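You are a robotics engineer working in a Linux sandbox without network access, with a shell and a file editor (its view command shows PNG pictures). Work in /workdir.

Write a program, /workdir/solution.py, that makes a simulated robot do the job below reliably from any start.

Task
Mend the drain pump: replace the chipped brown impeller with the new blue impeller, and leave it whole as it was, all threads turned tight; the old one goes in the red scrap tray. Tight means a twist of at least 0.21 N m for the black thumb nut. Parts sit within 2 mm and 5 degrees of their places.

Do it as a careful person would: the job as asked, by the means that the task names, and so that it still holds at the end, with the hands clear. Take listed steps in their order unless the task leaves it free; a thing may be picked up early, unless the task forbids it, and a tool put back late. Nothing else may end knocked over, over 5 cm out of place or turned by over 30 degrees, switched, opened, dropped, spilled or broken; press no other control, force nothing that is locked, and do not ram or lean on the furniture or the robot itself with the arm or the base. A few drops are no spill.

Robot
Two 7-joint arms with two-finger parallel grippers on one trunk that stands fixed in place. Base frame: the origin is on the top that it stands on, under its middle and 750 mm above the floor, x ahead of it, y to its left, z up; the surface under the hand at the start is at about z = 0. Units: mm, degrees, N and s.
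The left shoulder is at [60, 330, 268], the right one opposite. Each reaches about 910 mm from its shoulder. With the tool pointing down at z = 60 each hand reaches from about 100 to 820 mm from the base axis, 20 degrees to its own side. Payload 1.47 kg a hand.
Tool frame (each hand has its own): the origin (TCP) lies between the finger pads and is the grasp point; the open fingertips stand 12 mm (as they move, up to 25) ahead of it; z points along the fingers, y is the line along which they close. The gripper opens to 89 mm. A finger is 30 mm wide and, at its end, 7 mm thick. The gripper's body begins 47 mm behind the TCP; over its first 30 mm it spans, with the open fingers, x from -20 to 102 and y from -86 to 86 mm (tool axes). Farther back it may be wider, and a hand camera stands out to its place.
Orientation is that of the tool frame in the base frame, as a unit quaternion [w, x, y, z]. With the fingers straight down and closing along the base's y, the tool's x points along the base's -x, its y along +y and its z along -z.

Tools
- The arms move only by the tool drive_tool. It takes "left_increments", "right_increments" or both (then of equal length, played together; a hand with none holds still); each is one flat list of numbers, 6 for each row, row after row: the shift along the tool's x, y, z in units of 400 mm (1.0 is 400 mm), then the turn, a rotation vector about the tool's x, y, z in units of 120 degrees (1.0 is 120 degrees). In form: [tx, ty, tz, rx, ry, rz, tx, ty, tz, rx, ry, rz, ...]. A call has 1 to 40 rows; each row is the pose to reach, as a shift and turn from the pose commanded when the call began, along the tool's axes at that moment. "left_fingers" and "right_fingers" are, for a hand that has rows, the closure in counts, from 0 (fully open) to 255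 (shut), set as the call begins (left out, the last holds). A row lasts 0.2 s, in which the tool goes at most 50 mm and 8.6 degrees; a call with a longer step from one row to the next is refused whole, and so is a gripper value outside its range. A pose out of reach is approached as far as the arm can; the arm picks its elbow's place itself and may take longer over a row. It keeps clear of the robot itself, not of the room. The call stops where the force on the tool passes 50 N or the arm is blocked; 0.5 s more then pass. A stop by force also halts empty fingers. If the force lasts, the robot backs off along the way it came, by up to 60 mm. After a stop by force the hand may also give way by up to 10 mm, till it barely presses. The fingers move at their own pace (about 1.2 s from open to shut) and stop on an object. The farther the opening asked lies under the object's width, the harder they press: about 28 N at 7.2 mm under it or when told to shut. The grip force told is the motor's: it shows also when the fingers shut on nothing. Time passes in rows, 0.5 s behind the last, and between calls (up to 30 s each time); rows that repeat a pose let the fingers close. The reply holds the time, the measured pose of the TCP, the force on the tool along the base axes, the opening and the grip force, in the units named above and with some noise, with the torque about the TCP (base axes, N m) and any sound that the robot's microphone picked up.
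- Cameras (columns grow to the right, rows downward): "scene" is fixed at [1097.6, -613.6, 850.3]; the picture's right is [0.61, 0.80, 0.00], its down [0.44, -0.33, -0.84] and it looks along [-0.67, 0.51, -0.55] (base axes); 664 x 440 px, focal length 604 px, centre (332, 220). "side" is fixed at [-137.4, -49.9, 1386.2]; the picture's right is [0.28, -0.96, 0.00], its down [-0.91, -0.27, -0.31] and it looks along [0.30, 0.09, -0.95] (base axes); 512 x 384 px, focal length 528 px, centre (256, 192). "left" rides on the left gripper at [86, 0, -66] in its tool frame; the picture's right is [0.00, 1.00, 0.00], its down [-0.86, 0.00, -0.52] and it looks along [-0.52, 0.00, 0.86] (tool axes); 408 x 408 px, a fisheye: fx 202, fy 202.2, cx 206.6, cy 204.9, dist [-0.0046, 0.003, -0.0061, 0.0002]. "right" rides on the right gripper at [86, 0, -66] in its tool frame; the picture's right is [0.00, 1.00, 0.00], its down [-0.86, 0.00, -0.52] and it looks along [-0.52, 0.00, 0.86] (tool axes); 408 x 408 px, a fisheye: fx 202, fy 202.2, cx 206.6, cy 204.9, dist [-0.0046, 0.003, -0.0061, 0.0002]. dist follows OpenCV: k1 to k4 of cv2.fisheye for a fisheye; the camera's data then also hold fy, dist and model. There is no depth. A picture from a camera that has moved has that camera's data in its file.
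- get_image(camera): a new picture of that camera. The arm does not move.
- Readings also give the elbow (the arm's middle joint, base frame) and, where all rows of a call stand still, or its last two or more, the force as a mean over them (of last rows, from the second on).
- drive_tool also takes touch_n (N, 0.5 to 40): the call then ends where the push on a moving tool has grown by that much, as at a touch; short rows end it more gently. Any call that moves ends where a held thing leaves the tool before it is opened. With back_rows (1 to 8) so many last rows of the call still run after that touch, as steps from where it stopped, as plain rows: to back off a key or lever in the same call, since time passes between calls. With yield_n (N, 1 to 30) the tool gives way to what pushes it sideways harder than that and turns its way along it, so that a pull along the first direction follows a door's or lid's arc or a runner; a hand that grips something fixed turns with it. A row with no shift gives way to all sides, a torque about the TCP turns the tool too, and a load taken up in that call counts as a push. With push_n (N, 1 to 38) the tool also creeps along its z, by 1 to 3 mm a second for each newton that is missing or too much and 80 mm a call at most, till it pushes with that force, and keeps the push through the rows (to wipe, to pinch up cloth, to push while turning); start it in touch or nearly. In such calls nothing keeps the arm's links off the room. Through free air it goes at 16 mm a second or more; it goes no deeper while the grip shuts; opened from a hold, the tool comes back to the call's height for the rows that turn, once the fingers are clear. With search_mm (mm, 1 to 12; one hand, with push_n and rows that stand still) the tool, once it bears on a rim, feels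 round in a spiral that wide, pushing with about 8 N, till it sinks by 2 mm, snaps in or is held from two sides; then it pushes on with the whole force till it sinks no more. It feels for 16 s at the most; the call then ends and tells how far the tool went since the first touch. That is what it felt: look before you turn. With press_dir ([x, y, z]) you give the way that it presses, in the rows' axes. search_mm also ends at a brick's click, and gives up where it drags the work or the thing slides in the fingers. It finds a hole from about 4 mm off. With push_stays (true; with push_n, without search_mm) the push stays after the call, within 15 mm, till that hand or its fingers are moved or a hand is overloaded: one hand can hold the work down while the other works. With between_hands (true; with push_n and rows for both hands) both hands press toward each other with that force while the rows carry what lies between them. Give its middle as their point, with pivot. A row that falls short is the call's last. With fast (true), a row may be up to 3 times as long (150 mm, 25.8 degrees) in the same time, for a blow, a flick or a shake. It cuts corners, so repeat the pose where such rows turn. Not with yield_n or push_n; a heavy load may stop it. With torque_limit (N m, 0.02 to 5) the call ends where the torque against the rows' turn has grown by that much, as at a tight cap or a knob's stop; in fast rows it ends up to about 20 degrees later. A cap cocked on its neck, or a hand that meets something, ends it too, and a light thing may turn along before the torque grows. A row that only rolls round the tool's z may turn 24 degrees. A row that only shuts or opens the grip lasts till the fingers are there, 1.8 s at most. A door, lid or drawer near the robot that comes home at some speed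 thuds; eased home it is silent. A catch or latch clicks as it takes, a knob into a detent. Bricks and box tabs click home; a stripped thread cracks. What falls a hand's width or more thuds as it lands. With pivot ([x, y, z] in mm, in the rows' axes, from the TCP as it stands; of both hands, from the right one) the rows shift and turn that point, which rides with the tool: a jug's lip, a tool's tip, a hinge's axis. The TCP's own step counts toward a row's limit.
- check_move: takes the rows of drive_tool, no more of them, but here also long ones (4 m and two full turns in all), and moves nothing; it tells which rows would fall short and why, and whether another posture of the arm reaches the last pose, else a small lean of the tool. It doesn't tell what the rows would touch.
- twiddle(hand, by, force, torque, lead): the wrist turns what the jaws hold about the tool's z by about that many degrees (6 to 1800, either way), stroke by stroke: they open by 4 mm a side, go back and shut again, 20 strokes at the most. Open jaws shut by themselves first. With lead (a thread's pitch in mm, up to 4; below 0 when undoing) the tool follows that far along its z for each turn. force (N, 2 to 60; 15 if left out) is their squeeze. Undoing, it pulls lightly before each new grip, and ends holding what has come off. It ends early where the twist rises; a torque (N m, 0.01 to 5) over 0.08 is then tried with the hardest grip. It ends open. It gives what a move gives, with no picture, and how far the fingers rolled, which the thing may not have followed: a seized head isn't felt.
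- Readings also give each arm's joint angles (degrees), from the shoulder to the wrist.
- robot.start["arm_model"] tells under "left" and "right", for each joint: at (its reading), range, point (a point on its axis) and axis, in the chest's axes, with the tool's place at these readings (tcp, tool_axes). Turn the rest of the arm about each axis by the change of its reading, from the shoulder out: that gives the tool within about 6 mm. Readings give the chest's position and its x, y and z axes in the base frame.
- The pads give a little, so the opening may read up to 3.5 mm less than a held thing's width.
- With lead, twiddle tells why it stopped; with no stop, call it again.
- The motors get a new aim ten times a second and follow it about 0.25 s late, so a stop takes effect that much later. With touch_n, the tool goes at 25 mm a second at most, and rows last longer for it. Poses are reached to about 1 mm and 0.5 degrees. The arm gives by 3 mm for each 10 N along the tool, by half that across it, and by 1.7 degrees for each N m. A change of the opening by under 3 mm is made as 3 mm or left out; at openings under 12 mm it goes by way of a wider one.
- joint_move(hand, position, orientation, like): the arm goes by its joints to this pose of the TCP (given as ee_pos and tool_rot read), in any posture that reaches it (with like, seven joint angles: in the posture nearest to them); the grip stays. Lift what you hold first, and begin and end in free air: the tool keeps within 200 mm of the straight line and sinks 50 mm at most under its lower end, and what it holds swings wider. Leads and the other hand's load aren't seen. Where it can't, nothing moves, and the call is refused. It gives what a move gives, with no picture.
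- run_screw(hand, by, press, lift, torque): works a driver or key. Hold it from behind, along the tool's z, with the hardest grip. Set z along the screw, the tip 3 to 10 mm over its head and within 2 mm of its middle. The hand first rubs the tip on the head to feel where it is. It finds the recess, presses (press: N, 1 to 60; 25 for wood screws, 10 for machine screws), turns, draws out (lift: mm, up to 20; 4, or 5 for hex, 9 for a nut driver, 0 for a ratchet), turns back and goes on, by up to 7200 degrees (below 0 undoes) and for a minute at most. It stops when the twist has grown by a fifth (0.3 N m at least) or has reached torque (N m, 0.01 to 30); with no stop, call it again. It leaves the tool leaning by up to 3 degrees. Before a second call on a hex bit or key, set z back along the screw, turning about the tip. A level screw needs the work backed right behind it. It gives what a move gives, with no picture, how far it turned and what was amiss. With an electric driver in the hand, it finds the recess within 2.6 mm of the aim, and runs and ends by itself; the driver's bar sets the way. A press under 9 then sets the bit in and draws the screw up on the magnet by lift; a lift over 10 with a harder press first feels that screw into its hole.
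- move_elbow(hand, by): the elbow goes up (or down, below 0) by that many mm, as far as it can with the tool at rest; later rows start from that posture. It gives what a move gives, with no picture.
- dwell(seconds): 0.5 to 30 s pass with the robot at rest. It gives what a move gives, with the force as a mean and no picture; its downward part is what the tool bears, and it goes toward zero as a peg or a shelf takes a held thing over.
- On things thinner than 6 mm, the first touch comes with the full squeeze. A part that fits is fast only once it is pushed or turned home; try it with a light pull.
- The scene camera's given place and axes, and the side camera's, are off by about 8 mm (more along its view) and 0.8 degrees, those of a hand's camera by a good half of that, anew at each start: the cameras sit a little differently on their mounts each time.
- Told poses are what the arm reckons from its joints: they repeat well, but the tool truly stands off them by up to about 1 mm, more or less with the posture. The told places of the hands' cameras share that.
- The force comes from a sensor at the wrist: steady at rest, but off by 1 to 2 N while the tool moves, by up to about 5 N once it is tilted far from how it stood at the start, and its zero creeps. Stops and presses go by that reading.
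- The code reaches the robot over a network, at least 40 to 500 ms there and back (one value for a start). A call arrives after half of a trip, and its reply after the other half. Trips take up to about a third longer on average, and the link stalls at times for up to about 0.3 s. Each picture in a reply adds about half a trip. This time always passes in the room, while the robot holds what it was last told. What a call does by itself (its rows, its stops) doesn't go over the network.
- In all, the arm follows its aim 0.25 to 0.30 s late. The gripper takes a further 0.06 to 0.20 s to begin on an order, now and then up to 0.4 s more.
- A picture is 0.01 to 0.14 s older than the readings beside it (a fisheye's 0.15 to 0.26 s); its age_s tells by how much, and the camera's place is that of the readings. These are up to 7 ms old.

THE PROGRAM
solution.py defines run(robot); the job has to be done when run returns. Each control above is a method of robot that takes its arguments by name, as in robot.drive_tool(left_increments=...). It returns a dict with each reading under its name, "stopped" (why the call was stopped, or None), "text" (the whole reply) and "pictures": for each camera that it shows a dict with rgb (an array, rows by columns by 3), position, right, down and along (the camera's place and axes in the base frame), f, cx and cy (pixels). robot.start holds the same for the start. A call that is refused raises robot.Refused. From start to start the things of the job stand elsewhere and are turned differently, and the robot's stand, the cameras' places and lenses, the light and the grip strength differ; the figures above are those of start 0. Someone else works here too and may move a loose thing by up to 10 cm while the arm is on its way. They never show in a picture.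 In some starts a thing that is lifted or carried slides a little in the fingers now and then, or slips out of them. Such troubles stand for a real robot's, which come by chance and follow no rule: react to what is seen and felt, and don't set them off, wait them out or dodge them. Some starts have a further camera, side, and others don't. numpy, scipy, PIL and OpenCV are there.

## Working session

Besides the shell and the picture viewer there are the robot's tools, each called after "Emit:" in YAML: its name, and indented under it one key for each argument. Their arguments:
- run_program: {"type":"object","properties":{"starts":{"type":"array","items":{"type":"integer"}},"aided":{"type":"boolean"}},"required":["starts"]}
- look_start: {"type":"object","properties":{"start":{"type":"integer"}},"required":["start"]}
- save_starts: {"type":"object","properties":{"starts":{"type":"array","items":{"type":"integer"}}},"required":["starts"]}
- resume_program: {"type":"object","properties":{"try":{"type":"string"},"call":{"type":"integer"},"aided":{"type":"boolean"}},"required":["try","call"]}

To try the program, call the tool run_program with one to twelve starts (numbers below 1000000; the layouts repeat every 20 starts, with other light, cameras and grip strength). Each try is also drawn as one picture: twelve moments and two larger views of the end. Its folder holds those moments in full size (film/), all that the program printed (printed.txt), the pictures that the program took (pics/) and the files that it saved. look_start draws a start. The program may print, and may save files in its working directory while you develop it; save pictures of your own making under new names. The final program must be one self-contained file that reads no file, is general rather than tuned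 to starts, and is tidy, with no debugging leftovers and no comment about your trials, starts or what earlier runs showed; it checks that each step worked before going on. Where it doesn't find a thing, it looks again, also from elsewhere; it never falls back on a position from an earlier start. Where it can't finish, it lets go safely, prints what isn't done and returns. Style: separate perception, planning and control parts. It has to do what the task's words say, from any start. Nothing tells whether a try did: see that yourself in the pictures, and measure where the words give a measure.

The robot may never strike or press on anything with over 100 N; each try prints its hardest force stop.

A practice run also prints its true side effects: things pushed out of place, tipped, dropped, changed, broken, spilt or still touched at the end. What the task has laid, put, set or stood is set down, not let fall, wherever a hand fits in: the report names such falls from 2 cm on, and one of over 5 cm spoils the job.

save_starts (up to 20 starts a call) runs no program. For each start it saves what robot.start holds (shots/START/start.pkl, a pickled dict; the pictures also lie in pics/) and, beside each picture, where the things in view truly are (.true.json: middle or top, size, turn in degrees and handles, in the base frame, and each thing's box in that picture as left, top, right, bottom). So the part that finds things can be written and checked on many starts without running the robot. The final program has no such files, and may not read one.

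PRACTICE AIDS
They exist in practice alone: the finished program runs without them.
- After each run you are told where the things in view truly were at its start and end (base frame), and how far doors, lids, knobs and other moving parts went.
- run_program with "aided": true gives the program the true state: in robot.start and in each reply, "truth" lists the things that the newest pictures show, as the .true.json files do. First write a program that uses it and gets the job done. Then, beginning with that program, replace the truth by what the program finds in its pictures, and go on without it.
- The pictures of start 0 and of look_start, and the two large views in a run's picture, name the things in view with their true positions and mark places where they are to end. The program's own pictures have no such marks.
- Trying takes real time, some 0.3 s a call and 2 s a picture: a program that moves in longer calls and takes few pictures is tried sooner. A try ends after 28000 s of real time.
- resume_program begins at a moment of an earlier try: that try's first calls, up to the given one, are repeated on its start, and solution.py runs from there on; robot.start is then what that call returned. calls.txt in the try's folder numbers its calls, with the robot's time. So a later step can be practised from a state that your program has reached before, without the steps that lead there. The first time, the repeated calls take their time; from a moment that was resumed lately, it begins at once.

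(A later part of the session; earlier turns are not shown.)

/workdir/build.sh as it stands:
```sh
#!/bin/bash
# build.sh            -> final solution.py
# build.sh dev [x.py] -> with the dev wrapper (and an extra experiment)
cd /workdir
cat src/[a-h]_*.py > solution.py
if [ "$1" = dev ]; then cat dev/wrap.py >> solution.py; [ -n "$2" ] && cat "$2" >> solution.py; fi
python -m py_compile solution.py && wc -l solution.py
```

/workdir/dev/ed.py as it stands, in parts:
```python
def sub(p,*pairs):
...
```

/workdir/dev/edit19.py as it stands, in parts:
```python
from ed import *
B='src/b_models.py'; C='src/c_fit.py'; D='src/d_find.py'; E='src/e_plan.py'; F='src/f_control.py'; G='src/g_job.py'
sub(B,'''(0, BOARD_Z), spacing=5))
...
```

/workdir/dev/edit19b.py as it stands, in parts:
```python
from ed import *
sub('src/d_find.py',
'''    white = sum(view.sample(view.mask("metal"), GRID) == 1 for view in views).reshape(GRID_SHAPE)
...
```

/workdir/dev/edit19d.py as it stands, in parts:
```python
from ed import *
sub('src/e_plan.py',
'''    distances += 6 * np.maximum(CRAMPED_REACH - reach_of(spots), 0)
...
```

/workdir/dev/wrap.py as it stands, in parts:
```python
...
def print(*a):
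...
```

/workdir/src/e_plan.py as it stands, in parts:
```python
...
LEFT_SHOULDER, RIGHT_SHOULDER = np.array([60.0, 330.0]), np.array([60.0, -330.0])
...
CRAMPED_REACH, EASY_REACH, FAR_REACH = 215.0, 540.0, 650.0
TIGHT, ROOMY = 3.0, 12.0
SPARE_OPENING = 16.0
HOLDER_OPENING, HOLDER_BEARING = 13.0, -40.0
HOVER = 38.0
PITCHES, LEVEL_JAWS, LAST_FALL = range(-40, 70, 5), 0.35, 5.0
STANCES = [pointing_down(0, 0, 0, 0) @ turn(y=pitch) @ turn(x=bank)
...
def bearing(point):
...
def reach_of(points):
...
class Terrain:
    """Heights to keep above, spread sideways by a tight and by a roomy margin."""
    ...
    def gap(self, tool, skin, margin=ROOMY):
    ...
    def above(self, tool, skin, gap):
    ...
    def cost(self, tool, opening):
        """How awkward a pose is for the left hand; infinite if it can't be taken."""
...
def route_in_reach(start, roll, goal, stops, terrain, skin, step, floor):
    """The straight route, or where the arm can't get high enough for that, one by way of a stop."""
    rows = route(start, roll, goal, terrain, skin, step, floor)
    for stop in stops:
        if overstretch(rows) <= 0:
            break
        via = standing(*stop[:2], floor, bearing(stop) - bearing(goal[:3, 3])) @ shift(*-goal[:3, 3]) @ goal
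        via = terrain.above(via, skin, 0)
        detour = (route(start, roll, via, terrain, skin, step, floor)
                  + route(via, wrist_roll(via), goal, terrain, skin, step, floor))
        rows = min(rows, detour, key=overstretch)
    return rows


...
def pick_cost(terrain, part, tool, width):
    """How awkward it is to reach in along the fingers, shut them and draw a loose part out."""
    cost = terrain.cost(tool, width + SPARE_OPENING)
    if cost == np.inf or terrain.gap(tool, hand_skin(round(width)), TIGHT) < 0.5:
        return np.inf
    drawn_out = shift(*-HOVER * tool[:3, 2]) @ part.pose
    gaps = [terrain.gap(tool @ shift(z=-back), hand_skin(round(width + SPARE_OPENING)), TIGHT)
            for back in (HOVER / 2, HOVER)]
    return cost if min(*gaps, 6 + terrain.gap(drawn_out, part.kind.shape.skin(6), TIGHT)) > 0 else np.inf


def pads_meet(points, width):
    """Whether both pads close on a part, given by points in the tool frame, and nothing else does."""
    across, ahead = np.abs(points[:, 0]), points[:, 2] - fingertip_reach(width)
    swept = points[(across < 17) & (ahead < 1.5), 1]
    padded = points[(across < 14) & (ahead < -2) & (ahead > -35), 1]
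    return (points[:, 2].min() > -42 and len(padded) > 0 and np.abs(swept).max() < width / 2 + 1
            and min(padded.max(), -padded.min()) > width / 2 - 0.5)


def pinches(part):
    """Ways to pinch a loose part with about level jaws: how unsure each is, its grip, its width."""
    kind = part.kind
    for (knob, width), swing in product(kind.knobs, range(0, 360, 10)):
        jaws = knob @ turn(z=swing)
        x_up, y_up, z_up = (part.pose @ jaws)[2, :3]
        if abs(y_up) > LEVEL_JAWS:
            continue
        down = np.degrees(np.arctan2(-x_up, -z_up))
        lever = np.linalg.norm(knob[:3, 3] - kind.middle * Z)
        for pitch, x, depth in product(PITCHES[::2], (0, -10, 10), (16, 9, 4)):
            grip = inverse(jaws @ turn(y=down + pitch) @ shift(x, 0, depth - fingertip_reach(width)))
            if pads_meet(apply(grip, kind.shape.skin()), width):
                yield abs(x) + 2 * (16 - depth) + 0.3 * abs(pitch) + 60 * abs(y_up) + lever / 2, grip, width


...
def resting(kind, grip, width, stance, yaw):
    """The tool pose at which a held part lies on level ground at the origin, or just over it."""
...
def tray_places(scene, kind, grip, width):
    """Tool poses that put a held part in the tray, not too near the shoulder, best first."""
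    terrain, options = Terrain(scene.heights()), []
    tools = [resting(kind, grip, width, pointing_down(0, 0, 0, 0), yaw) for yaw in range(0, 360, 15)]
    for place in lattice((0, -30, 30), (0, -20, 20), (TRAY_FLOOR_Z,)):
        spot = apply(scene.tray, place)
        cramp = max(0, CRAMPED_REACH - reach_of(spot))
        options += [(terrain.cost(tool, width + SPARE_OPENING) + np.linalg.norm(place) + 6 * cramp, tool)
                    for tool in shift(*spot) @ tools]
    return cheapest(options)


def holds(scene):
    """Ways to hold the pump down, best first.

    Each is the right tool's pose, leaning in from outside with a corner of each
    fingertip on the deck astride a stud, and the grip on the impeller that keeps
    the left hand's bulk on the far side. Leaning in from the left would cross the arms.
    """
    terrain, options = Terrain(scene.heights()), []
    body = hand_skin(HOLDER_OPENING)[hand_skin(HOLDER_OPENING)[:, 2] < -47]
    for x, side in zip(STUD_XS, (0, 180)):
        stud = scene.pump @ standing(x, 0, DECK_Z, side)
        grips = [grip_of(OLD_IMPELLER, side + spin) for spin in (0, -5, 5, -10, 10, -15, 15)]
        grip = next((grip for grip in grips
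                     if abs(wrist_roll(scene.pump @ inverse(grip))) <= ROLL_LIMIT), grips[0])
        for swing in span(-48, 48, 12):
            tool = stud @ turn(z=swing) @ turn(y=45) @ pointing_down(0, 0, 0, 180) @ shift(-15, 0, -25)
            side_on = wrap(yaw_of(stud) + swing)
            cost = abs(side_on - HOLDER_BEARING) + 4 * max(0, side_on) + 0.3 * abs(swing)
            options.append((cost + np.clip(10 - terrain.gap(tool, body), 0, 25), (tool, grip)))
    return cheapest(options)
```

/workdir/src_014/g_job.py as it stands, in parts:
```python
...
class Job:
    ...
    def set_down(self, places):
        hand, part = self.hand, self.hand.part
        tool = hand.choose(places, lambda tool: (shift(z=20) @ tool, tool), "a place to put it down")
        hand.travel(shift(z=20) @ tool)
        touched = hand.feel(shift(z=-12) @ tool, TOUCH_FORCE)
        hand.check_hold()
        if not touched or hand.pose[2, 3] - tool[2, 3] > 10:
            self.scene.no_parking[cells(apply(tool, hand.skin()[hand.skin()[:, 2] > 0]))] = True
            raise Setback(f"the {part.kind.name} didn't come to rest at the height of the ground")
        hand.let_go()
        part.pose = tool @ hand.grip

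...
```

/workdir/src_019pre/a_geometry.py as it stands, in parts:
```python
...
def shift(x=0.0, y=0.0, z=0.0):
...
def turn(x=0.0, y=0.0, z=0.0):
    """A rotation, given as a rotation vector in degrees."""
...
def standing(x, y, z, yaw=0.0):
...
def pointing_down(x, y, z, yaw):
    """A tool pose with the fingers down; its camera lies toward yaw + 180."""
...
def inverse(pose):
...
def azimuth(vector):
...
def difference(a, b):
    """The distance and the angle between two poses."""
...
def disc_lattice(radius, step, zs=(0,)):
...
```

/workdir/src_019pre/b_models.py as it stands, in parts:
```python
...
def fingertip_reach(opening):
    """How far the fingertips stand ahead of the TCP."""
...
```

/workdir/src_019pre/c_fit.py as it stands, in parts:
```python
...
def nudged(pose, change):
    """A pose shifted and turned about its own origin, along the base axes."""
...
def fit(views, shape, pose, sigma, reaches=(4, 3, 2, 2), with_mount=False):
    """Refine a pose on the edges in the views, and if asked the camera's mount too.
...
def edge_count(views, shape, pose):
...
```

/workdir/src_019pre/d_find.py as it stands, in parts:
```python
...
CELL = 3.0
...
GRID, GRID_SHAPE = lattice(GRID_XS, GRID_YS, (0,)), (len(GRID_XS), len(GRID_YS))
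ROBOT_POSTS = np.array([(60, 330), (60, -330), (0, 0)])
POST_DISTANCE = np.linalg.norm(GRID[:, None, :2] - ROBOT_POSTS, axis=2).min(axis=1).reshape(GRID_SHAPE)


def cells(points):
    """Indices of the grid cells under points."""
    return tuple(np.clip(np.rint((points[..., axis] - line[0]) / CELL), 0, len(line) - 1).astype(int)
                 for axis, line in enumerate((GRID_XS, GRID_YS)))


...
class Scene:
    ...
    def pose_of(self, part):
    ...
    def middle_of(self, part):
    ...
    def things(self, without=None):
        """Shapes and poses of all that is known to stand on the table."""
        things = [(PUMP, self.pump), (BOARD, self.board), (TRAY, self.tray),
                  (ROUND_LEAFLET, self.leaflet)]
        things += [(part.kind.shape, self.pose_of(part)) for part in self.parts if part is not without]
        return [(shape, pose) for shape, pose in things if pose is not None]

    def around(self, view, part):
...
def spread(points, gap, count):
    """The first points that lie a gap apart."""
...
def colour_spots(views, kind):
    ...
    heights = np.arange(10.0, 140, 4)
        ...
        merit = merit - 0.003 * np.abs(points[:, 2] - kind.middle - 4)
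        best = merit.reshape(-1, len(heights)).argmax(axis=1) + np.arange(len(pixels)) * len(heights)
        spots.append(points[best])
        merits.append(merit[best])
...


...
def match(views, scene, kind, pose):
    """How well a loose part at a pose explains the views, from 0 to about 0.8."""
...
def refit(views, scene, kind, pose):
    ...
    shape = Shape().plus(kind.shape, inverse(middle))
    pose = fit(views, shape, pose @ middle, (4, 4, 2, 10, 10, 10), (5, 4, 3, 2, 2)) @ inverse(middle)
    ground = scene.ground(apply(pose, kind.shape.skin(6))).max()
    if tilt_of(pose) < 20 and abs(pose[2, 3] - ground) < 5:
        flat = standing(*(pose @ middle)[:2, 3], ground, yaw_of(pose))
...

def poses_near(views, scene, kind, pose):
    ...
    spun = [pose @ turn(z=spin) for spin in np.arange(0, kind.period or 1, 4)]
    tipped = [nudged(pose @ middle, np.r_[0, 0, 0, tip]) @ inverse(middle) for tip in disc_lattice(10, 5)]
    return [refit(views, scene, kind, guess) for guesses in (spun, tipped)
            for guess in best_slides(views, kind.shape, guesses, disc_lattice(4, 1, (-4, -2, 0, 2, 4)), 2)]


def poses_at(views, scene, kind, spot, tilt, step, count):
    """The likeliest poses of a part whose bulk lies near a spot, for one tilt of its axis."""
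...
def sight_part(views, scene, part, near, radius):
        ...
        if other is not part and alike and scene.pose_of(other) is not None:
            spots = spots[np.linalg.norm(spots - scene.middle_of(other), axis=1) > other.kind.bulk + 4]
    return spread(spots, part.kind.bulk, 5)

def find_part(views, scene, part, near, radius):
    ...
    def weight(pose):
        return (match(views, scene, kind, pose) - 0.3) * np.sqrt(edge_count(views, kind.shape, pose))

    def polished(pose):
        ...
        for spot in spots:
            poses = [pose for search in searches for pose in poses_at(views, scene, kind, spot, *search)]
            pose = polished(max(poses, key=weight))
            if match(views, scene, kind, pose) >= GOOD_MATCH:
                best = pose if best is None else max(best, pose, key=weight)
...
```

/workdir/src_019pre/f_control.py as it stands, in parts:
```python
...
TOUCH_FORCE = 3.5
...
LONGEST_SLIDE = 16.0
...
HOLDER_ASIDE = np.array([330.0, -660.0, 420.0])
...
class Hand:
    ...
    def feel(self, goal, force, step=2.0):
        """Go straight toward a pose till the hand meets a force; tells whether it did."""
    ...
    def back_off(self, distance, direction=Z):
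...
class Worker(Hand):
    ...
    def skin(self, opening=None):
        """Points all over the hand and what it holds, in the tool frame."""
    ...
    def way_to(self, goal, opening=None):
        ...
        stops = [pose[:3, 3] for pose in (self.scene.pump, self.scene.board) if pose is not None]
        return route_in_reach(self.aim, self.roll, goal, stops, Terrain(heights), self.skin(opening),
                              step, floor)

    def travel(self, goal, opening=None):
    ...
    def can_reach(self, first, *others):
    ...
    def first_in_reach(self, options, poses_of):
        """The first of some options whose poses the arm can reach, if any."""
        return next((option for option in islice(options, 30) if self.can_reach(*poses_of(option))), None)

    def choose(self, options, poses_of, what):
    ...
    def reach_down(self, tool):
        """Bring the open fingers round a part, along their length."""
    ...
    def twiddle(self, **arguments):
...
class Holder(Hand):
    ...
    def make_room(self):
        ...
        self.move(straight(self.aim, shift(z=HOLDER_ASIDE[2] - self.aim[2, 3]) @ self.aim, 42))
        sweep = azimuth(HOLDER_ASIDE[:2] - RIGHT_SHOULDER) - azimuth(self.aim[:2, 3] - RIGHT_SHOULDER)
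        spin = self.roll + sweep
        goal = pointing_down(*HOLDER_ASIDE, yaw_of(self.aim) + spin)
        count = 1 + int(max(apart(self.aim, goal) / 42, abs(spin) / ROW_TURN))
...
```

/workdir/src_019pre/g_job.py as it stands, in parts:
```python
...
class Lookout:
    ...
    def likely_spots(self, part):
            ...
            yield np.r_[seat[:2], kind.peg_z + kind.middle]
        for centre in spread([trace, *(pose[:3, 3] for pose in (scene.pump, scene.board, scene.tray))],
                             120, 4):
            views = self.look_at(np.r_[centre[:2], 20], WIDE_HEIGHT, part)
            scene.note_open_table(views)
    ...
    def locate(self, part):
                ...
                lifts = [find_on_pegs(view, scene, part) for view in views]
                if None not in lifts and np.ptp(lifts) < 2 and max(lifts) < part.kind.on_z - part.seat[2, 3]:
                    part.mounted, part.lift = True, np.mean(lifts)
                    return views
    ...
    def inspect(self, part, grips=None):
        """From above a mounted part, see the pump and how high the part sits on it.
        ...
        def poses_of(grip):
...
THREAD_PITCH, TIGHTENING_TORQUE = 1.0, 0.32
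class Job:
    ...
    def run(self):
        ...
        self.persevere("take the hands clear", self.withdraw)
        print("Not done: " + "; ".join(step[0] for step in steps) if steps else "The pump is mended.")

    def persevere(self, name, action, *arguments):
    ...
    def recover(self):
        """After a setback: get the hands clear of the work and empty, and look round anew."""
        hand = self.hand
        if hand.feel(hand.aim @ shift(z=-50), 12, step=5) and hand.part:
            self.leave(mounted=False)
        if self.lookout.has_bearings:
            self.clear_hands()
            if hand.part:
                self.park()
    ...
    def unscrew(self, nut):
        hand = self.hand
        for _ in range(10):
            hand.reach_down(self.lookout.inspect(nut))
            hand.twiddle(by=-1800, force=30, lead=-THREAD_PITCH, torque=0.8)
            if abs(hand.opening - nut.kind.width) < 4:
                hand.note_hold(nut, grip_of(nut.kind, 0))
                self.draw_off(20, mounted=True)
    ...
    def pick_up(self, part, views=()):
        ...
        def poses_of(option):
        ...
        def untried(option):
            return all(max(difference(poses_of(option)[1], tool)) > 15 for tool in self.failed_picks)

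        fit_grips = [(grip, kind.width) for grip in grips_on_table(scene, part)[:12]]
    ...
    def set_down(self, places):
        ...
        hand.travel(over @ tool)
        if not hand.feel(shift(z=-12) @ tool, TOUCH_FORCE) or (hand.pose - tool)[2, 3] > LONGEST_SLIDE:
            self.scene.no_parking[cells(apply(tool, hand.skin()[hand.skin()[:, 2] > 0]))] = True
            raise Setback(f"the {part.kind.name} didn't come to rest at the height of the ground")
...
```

```bash
cd /workdir/dev; cat > edit19e.py <<'EOF'
from ed import *
sub('src/d_find.py',
'''POST_DISTANCE = np.linalg.norm(GRID[:, None, :2] - ROBOT_POSTS, axis=2).min(axis=1).reshape(GRID_SHAPE)
''','''POST_DISTANCE = np.linalg.norm(GRID[:, None, :2] - ROBOT_POSTS, axis=2).min(1).reshape(GRID_SHAPE)
''',
'''    return tuple(np.clip(np.rint((points[..., axis] - line[0]) / CELL), 0, len(line) - 1).astype(int)
''','''    return tuple(np.rint((points[..., axis] - line[0]) / CELL).clip(0, len(line) - 1).astype(int)
''',
'''        things += [(part.kind.shape, self.pose_of(part)) for part in self.parts if part is not without]
''','''        things += [(part.kind.shape, self.pose_of(part))
                   for part in self.parts if part is not without]
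''',
'''        best = merit.reshape(-1, len(heights)).argmax(axis=1) + np.arange(len(pixels)) * len(heights)
''','''        best = merit.reshape(-1, len(heights)).argmax(1) + np.arange(len(pixels)) * len(heights)
''',
'''    pose = fit(views, shape, pose @ middle, (4, 4, 2, 10, 10, 10), (5, 4, 3, 2, 2)) @ inverse(middle)
''','''    pose = fit(views, shape, pose @ middle, (4, 4, 2, 10, 10, 10), (5, 4, 3, 2, 2))
    pose = pose @ inverse(middle)
''',
'''    tipped = [nudged(pose @ middle, np.r_[0, 0, 0, tip]) @ inverse(middle) for tip in disc_lattice(10, 5)]
''','''    tipped = [nudged(pose @ middle, np.r_[0, 0, 0, tip]) @ inverse(middle)
              for tip in disc_lattice(10, 5)]
    offsets = disc_lattice(4, 1, (-4, -2, 0, 2, 4))
''',
'''guesses, disc_lattice(4, 1, (-4, -2, 0, 2, 4)), 2)]''','''guesses, offsets, 2)]''',
'''            spots = spots[np.linalg.norm(spots - scene.middle_of(other), axis=1) > other.kind.bulk + 4]
''','''            distances = np.linalg.norm(spots - scene.middle_of(other), axis=1)
            spots = spots[distances > other.kind.bulk + 4]
''',
'''        return (match(views, scene, kind, pose) - 0.3) * np.sqrt(edge_count(views, kind.shape, pose))
''','''        return (match(views, scene, kind, pose) - 0.3) * edge_count(views, kind.shape, pose) ** 0.5
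''',
'''            poses = [pose for search in searches for pose in poses_at(views, scene, kind, spot, *search)]
''','''            poses = [pose for search in searches
                     for pose in poses_at(views, scene, kind, spot, *search)]
''')
sub('src/e_plan.py',
'''        via = standing(*stop[:2], floor, bearing(stop) - bearing(goal[:3, 3])) @ shift(*-goal[:3, 3]) @ goal
        via = terrain.above(via, skin, 0)
''','''        via = turn(z=bearing(stop) - bearing(goal[:3, 3])) @ goal
        via[:3, 3] = *stop[:2], floor
        via = terrain.above(via, skin, 0)
''',
'''    return cost if min(*gaps, 6 + terrain.gap(drawn_out, part.kind.shape.skin(6), TIGHT)) > 0 else np.inf
''','''    gaps.append(6 + terrain.gap(drawn_out, part.kind.shape.skin(6), TIGHT))
    return cost if min(gaps) > 0 else np.inf
''',
'''    """Whether both pads close on a part, given by points in the tool frame, and nothing else does."""
''','''    """Whether both pads, and nothing else, close on a part given by points in the tool frame."""
''',
'''            grip = inverse(jaws @ turn(y=down + pitch) @ shift(x, 0, depth - fingertip_reach(width)))
''','''            tool = jaws @ turn(y=down + pitch) @ shift(x, 0, depth - fingertip_reach(width))
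            grip = inverse(tool)
''',
'''                yield abs(x) + 2 * (16 - depth) + 0.3 * abs(pitch) + 60 * abs(y_up) + lever / 2, grip, width
''','''                off_centre = abs(x) + 2 * (16 - depth) + lever / 2
                yield off_centre + 0.3 * abs(pitch) + 60 * abs(y_up), grip, width
''',
'''    tools = [resting(kind, grip, width, pointing_down(0, 0, 0, 0), yaw) for yaw in range(0, 360, 15)]
''','''    tools = [resting(kind, grip, width, pointing_down(0, 0, 0, 0), yaw)
             for yaw in range(0, 360, 15)]
''',
'''        cramp = max(0, CRAMPED_REACH - reach_of(spot))
        options += [(terrain.cost(tool, width + SPARE_OPENING) + np.linalg.norm(place) + 6 * cramp, tool)
''','''        cost = np.linalg.norm(place) + 6 * max(0, CRAMPED_REACH - reach_of(spot))
        options += [(cost + terrain.cost(tool, width + SPARE_OPENING), tool)
''',
'''            tool = stud @ turn(z=swing) @ turn(y=45) @ pointing_down(0, 0, 0, 180) @ shift(-15, 0, -25)
''','''            tool = stud @ turn(z=swing) @ HOLDER_LEAN
''',
'''HOVER = 38.0
''','''HOLDER_LEAN = turn(y=45) @ pointing_down(0, 0, 0, 180) @ shift(-15, 0, -25)
HOVER = 38.0
''')
sub('src/f_control.py',
'''        return route_in_reach(self.aim, self.roll, goal, stops, Terrain(heights), self.skin(opening),
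                              step, floor)
''','''        return route_in_reach(self.aim, self.roll, goal, stops, Terrain(heights),
                              self.skin(opening), step, floor)
''',
'''        return next((option for option in islice(options, 30) if self.can_reach(*poses_of(option))), None)
''','''        reachable = (option for option in islice(options, 30) if self.can_reach(*poses_of(option)))
        return next(reachable, None)
''',
'''        sweep = azimuth(HOLDER_ASIDE[:2] - RIGHT_SHOULDER) - azimuth(self.aim[:2, 3] - RIGHT_SHOULDER)
        spin = self.roll + sweep
''','''        spin = (self.roll + azimuth(HOLDER_ASIDE[:2] - RIGHT_SHOULDER)
                - azimuth(self.aim[:2, 3] - RIGHT_SHOULDER))
''')
sub('src/g_job.py',
'''        for centre in spread([trace, *(pose[:3, 3] for pose in (scene.pump, scene.board, scene.tray))],
                             120, 4):
''','''        centres = [trace] + [pose[:3, 3] for pose in (scene.pump, scene.board, scene.tray)]
        for centre in spread(centres, 120, 4):
''',
'''                if None not in lifts and np.ptp(lifts) < 2 and max(lifts) < part.kind.on_z - part.seat[2, 3]:
''','''                highest = part.kind.on_z - part.seat[2, 3]
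                if None not in lifts and np.ptp(lifts) < 2 and max(lifts) < highest:
''',
'''        print("Not done: " + "; ".join(step[0] for step in steps) if steps else "The pump is mended.")
''','''        undone = "; ".join(step[0] for step in steps)
        print(f"Not done: {undone}." if undone else "The pump is mended.")
''',
'''            return all(max(difference(poses_of(option)[1], tool)) > 15 for tool in self.failed_picks)
''','''            tool = poses_of(option)[1]
            return all(max(difference(tool, failed)) > 15 for failed in self.failed_picks)
''',
'''        if not hand.feel(shift(z=-12) @ tool, TOUCH_FORCE) or (hand.pose - tool)[2, 3] > LONGEST_SLIDE:
''','''        touched = hand.feel(shift(z=-12) @ tool, TOUCH_FORCE)
        if not touched or (hand.pose - tool)[2, 3] > LONGEST_SLIDE:
''',
'''        for _ in range(10):
            self.hand.reach_down(self.lookout.inspect(nut))
            stopped = self.hand.twiddle(by=1800, force=20, lead=THREAD_PITCH, torque=TIGHTENING_TORQUE)
            self.hand.back_off(25)
''','''        hand = self.hand
        for _ in range(10):
            hand.reach_down(self.lookout.inspect(nut))
            stopped = hand.twiddle(by=1800, force=20, lead=THREAD_PITCH, torque=TIGHTENING_TORQUE)
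            hand.back_off(25)
''')
EOF
python3 edit19e.py; cd ..; awk 'length>100{print FILENAME": "FNR": "$0}' src/*.py; ./build.sh; python3 dev/names.py; cd dev; python3 t27.py | head -5; (timeout 550 python3 t22.py > t22.out; tail -5 t22.out; diff <(cut -c1-60 t22.base) <(cut -c1-60 t22.out) | head)
```

```text
2185 solution.py
undefined {}
unused []
unknown attrs []
long []
[0.7 -0.2 63.1] y-179.8 t180.0
47 [0.7 0.1 64.1] y-175.4 t179.5 [216.7 -203.3 138.1] y-38.9 t0.8 0.7158541016032394 0.17698962900000004
48 [0.7 0.1 64.1] y-175.5 t179.7 [217.7 -200.8 124.1] y-41.3 t0.2 0.7147026846766829 0.17819670899999995
['[297.2 -12.3 8.0] y6.1 t0.0', '[403.3 -176.7 0.0] y5.5 t0.0', '[507.8 -236.6 0.0] y-71.6 t0.0', 'None', '[202.6 -28.2 8.0] y23.8 t0.0']
0 34 13 gap -5 [(500, -240, 133), (482, -199, 153), (451, -131, 185), (421, -64, 135), (391, 4, 110), (360, 72, 110), (338, 122, 264)]
295 ok 017_start9 [27, 28] brown | new [297.2 274.4 4.0] y59.7 t0.0 0.75 | truth ([298.0, 274.0, 14.0], -120.0, 0) | old [297.2 274.4 4.0] y59.8 t0.0ag 0.75 0.73 0.8s 1.5s
296 ok 017_start9 [29, 30] blue | new [293.2 85.5 8.0] y24.5 t0.0 0.81 | truth ([293.0, 85.0, 18.0], -156.0, 0) | old [293.2 85.5 8.0] y24.5 t0.0ag 0.83 0.78 0.8s 1.5s
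297 ok 017_start9 [37, 38] cover | new [171.7 -135.7 0.0] y-96.8 t0.0 0.70 | truth ([159.0, -132.0, 26.0], -97.0, 0) | old [171.7 -135.7 0.0] y-96.8 t0.0ag 0.67 0.72 2.2s 3.6s
298 ok 017_start9 [44, 45] nut | new [411.4 -44.5 0.0] y3.9 t0.0 0.63 | truth ([412.0, -45.0, 9.0], 169.0, 0) | old [411.4 -44.4 0.0] y3.9 t0.0ag 0.64 0.59 0.3s 0.8s
299 ok 017_start9 [53, 54] nut | new [260.7 -75.2 0.0] y2.0 t0.0 0.72 | truth ([261.0, -76.0, 9.0], -67.0, 0) | old [260.7 -75.2 0.0] y2.0 t0.0ag 0.67 0.72 0.4s 0.8s1,15d0
< 0 ok 013_start0 [8, 9] blue | new [274.3 42.9 8.0] y82.1 t0.
< 1 ok 013_start0 [13, 14] nut | new [378.9 -90.5 0.0] y8.5 t0
< 2 ok 013_start0 [18, 19] nut | new [215.1 74.5 8.0] y7.4 t0.
< 3 ok 013_start0 [21, 22] cover | new [425.2 -180.1 0.0] y-86
< 4 ok 013_start4 [8, 9] blue | new [189.2 -5.1 8.0] y1.0 t0.0
< 5 ok 013_start4 [13, 14] nut | new [301.0 -128.9 0.0] y0.8 t
< 6 ok 013_start4 [18, 19] nut | new [239.7 -113.5 0.0] y5.0 t
< 7 ok 013_start8 [8, 9] blue | new [212.5 33.8 8.0] y53.4 t0.
< 8 ok 013_start8 [15, 16] nut | new [266.4 -45.1 0.0] y-106.0
```

```bash
cd /workdir; grep -c " ok " dev/t22.out; grep -v " ok " dev/t22.out | cut -c1-200 | head; ./build.sh dev; cp -r src src_019
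```

```text
272
15 ok-none 014_start0 [27, 28] brown | new None  | truth None | old None 0.0s 0.0s
16 FALSE 014_start0 [31, 32] brown | new [352.9 -228.2 20.1] y-62.5 t179.3 0.86 | truth None | old [352.9 -228.2 20.1] y-62.4 t179.4ag 0.89 0.79 4.5s 9.1s
17 FALSE 014_start0 [35, 36] brown | new [352.9 -228.2 20.0] y-61.5 t179.3 0.85 | truth None | old [352.9 -228.2 20.0] y-61.5 t179.3ag 0.89 0.78 5.2s 7.9s
18 FALSE 014_start0 [39, 40] brown | new [352.7 -228.2 20.1] y-62.3 t180.0 0.86 | truth None | old [352.8 -228.3 20.2] y117.1 t179.7ag 0.89 0.78 5.5s 8.9s
19 FALSE 014_start0 [43, 44] brown | new [352.7 -228.5 19.8] y118.9 t179.1 0.84 | truth None | old [352.7 -228.4 19.6] y118.8 t179.0ag 0.87 0.78 5.2s 7.9s
20 FALSE 014_start0 [47, 48] brown | new [352.8 -228.3 20.0] y118.3 t178.8 0.84 | truth None | old [352.8 -228.3 20.0] y118.1 t178.7ag 0.88 0.76 5.2s 8.1s
21 FALSE 014_start0 [51, 52] brown | new [352.7 -228.4 20.2] y117.8 t179.4 0.86 | truth None | old [352.7 -228.4 20.1] y-62.3 t179.7ag 0.89 0.78 5.6s 7.8s
22 FALSE 014_start0 [55, 56] brown | new [352.5 -228.2 19.2] y-153.3 t178.9 0.85 | truth None | old [352.5 -228.2 19.4] y116.6 t179.1ag 0.89 0.78 5.9s 10.2s
32 MISS 014_start22 [9, 10] blue | new None  | truth ([297.0, 91.0, 18.0], -138.0, 0) | old None 0.0s 0.0s
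64 ok-none 015_start0 [8, 9] blue | new None  | truth None | old None 0.0s 0.0s
2253 solution.py
```

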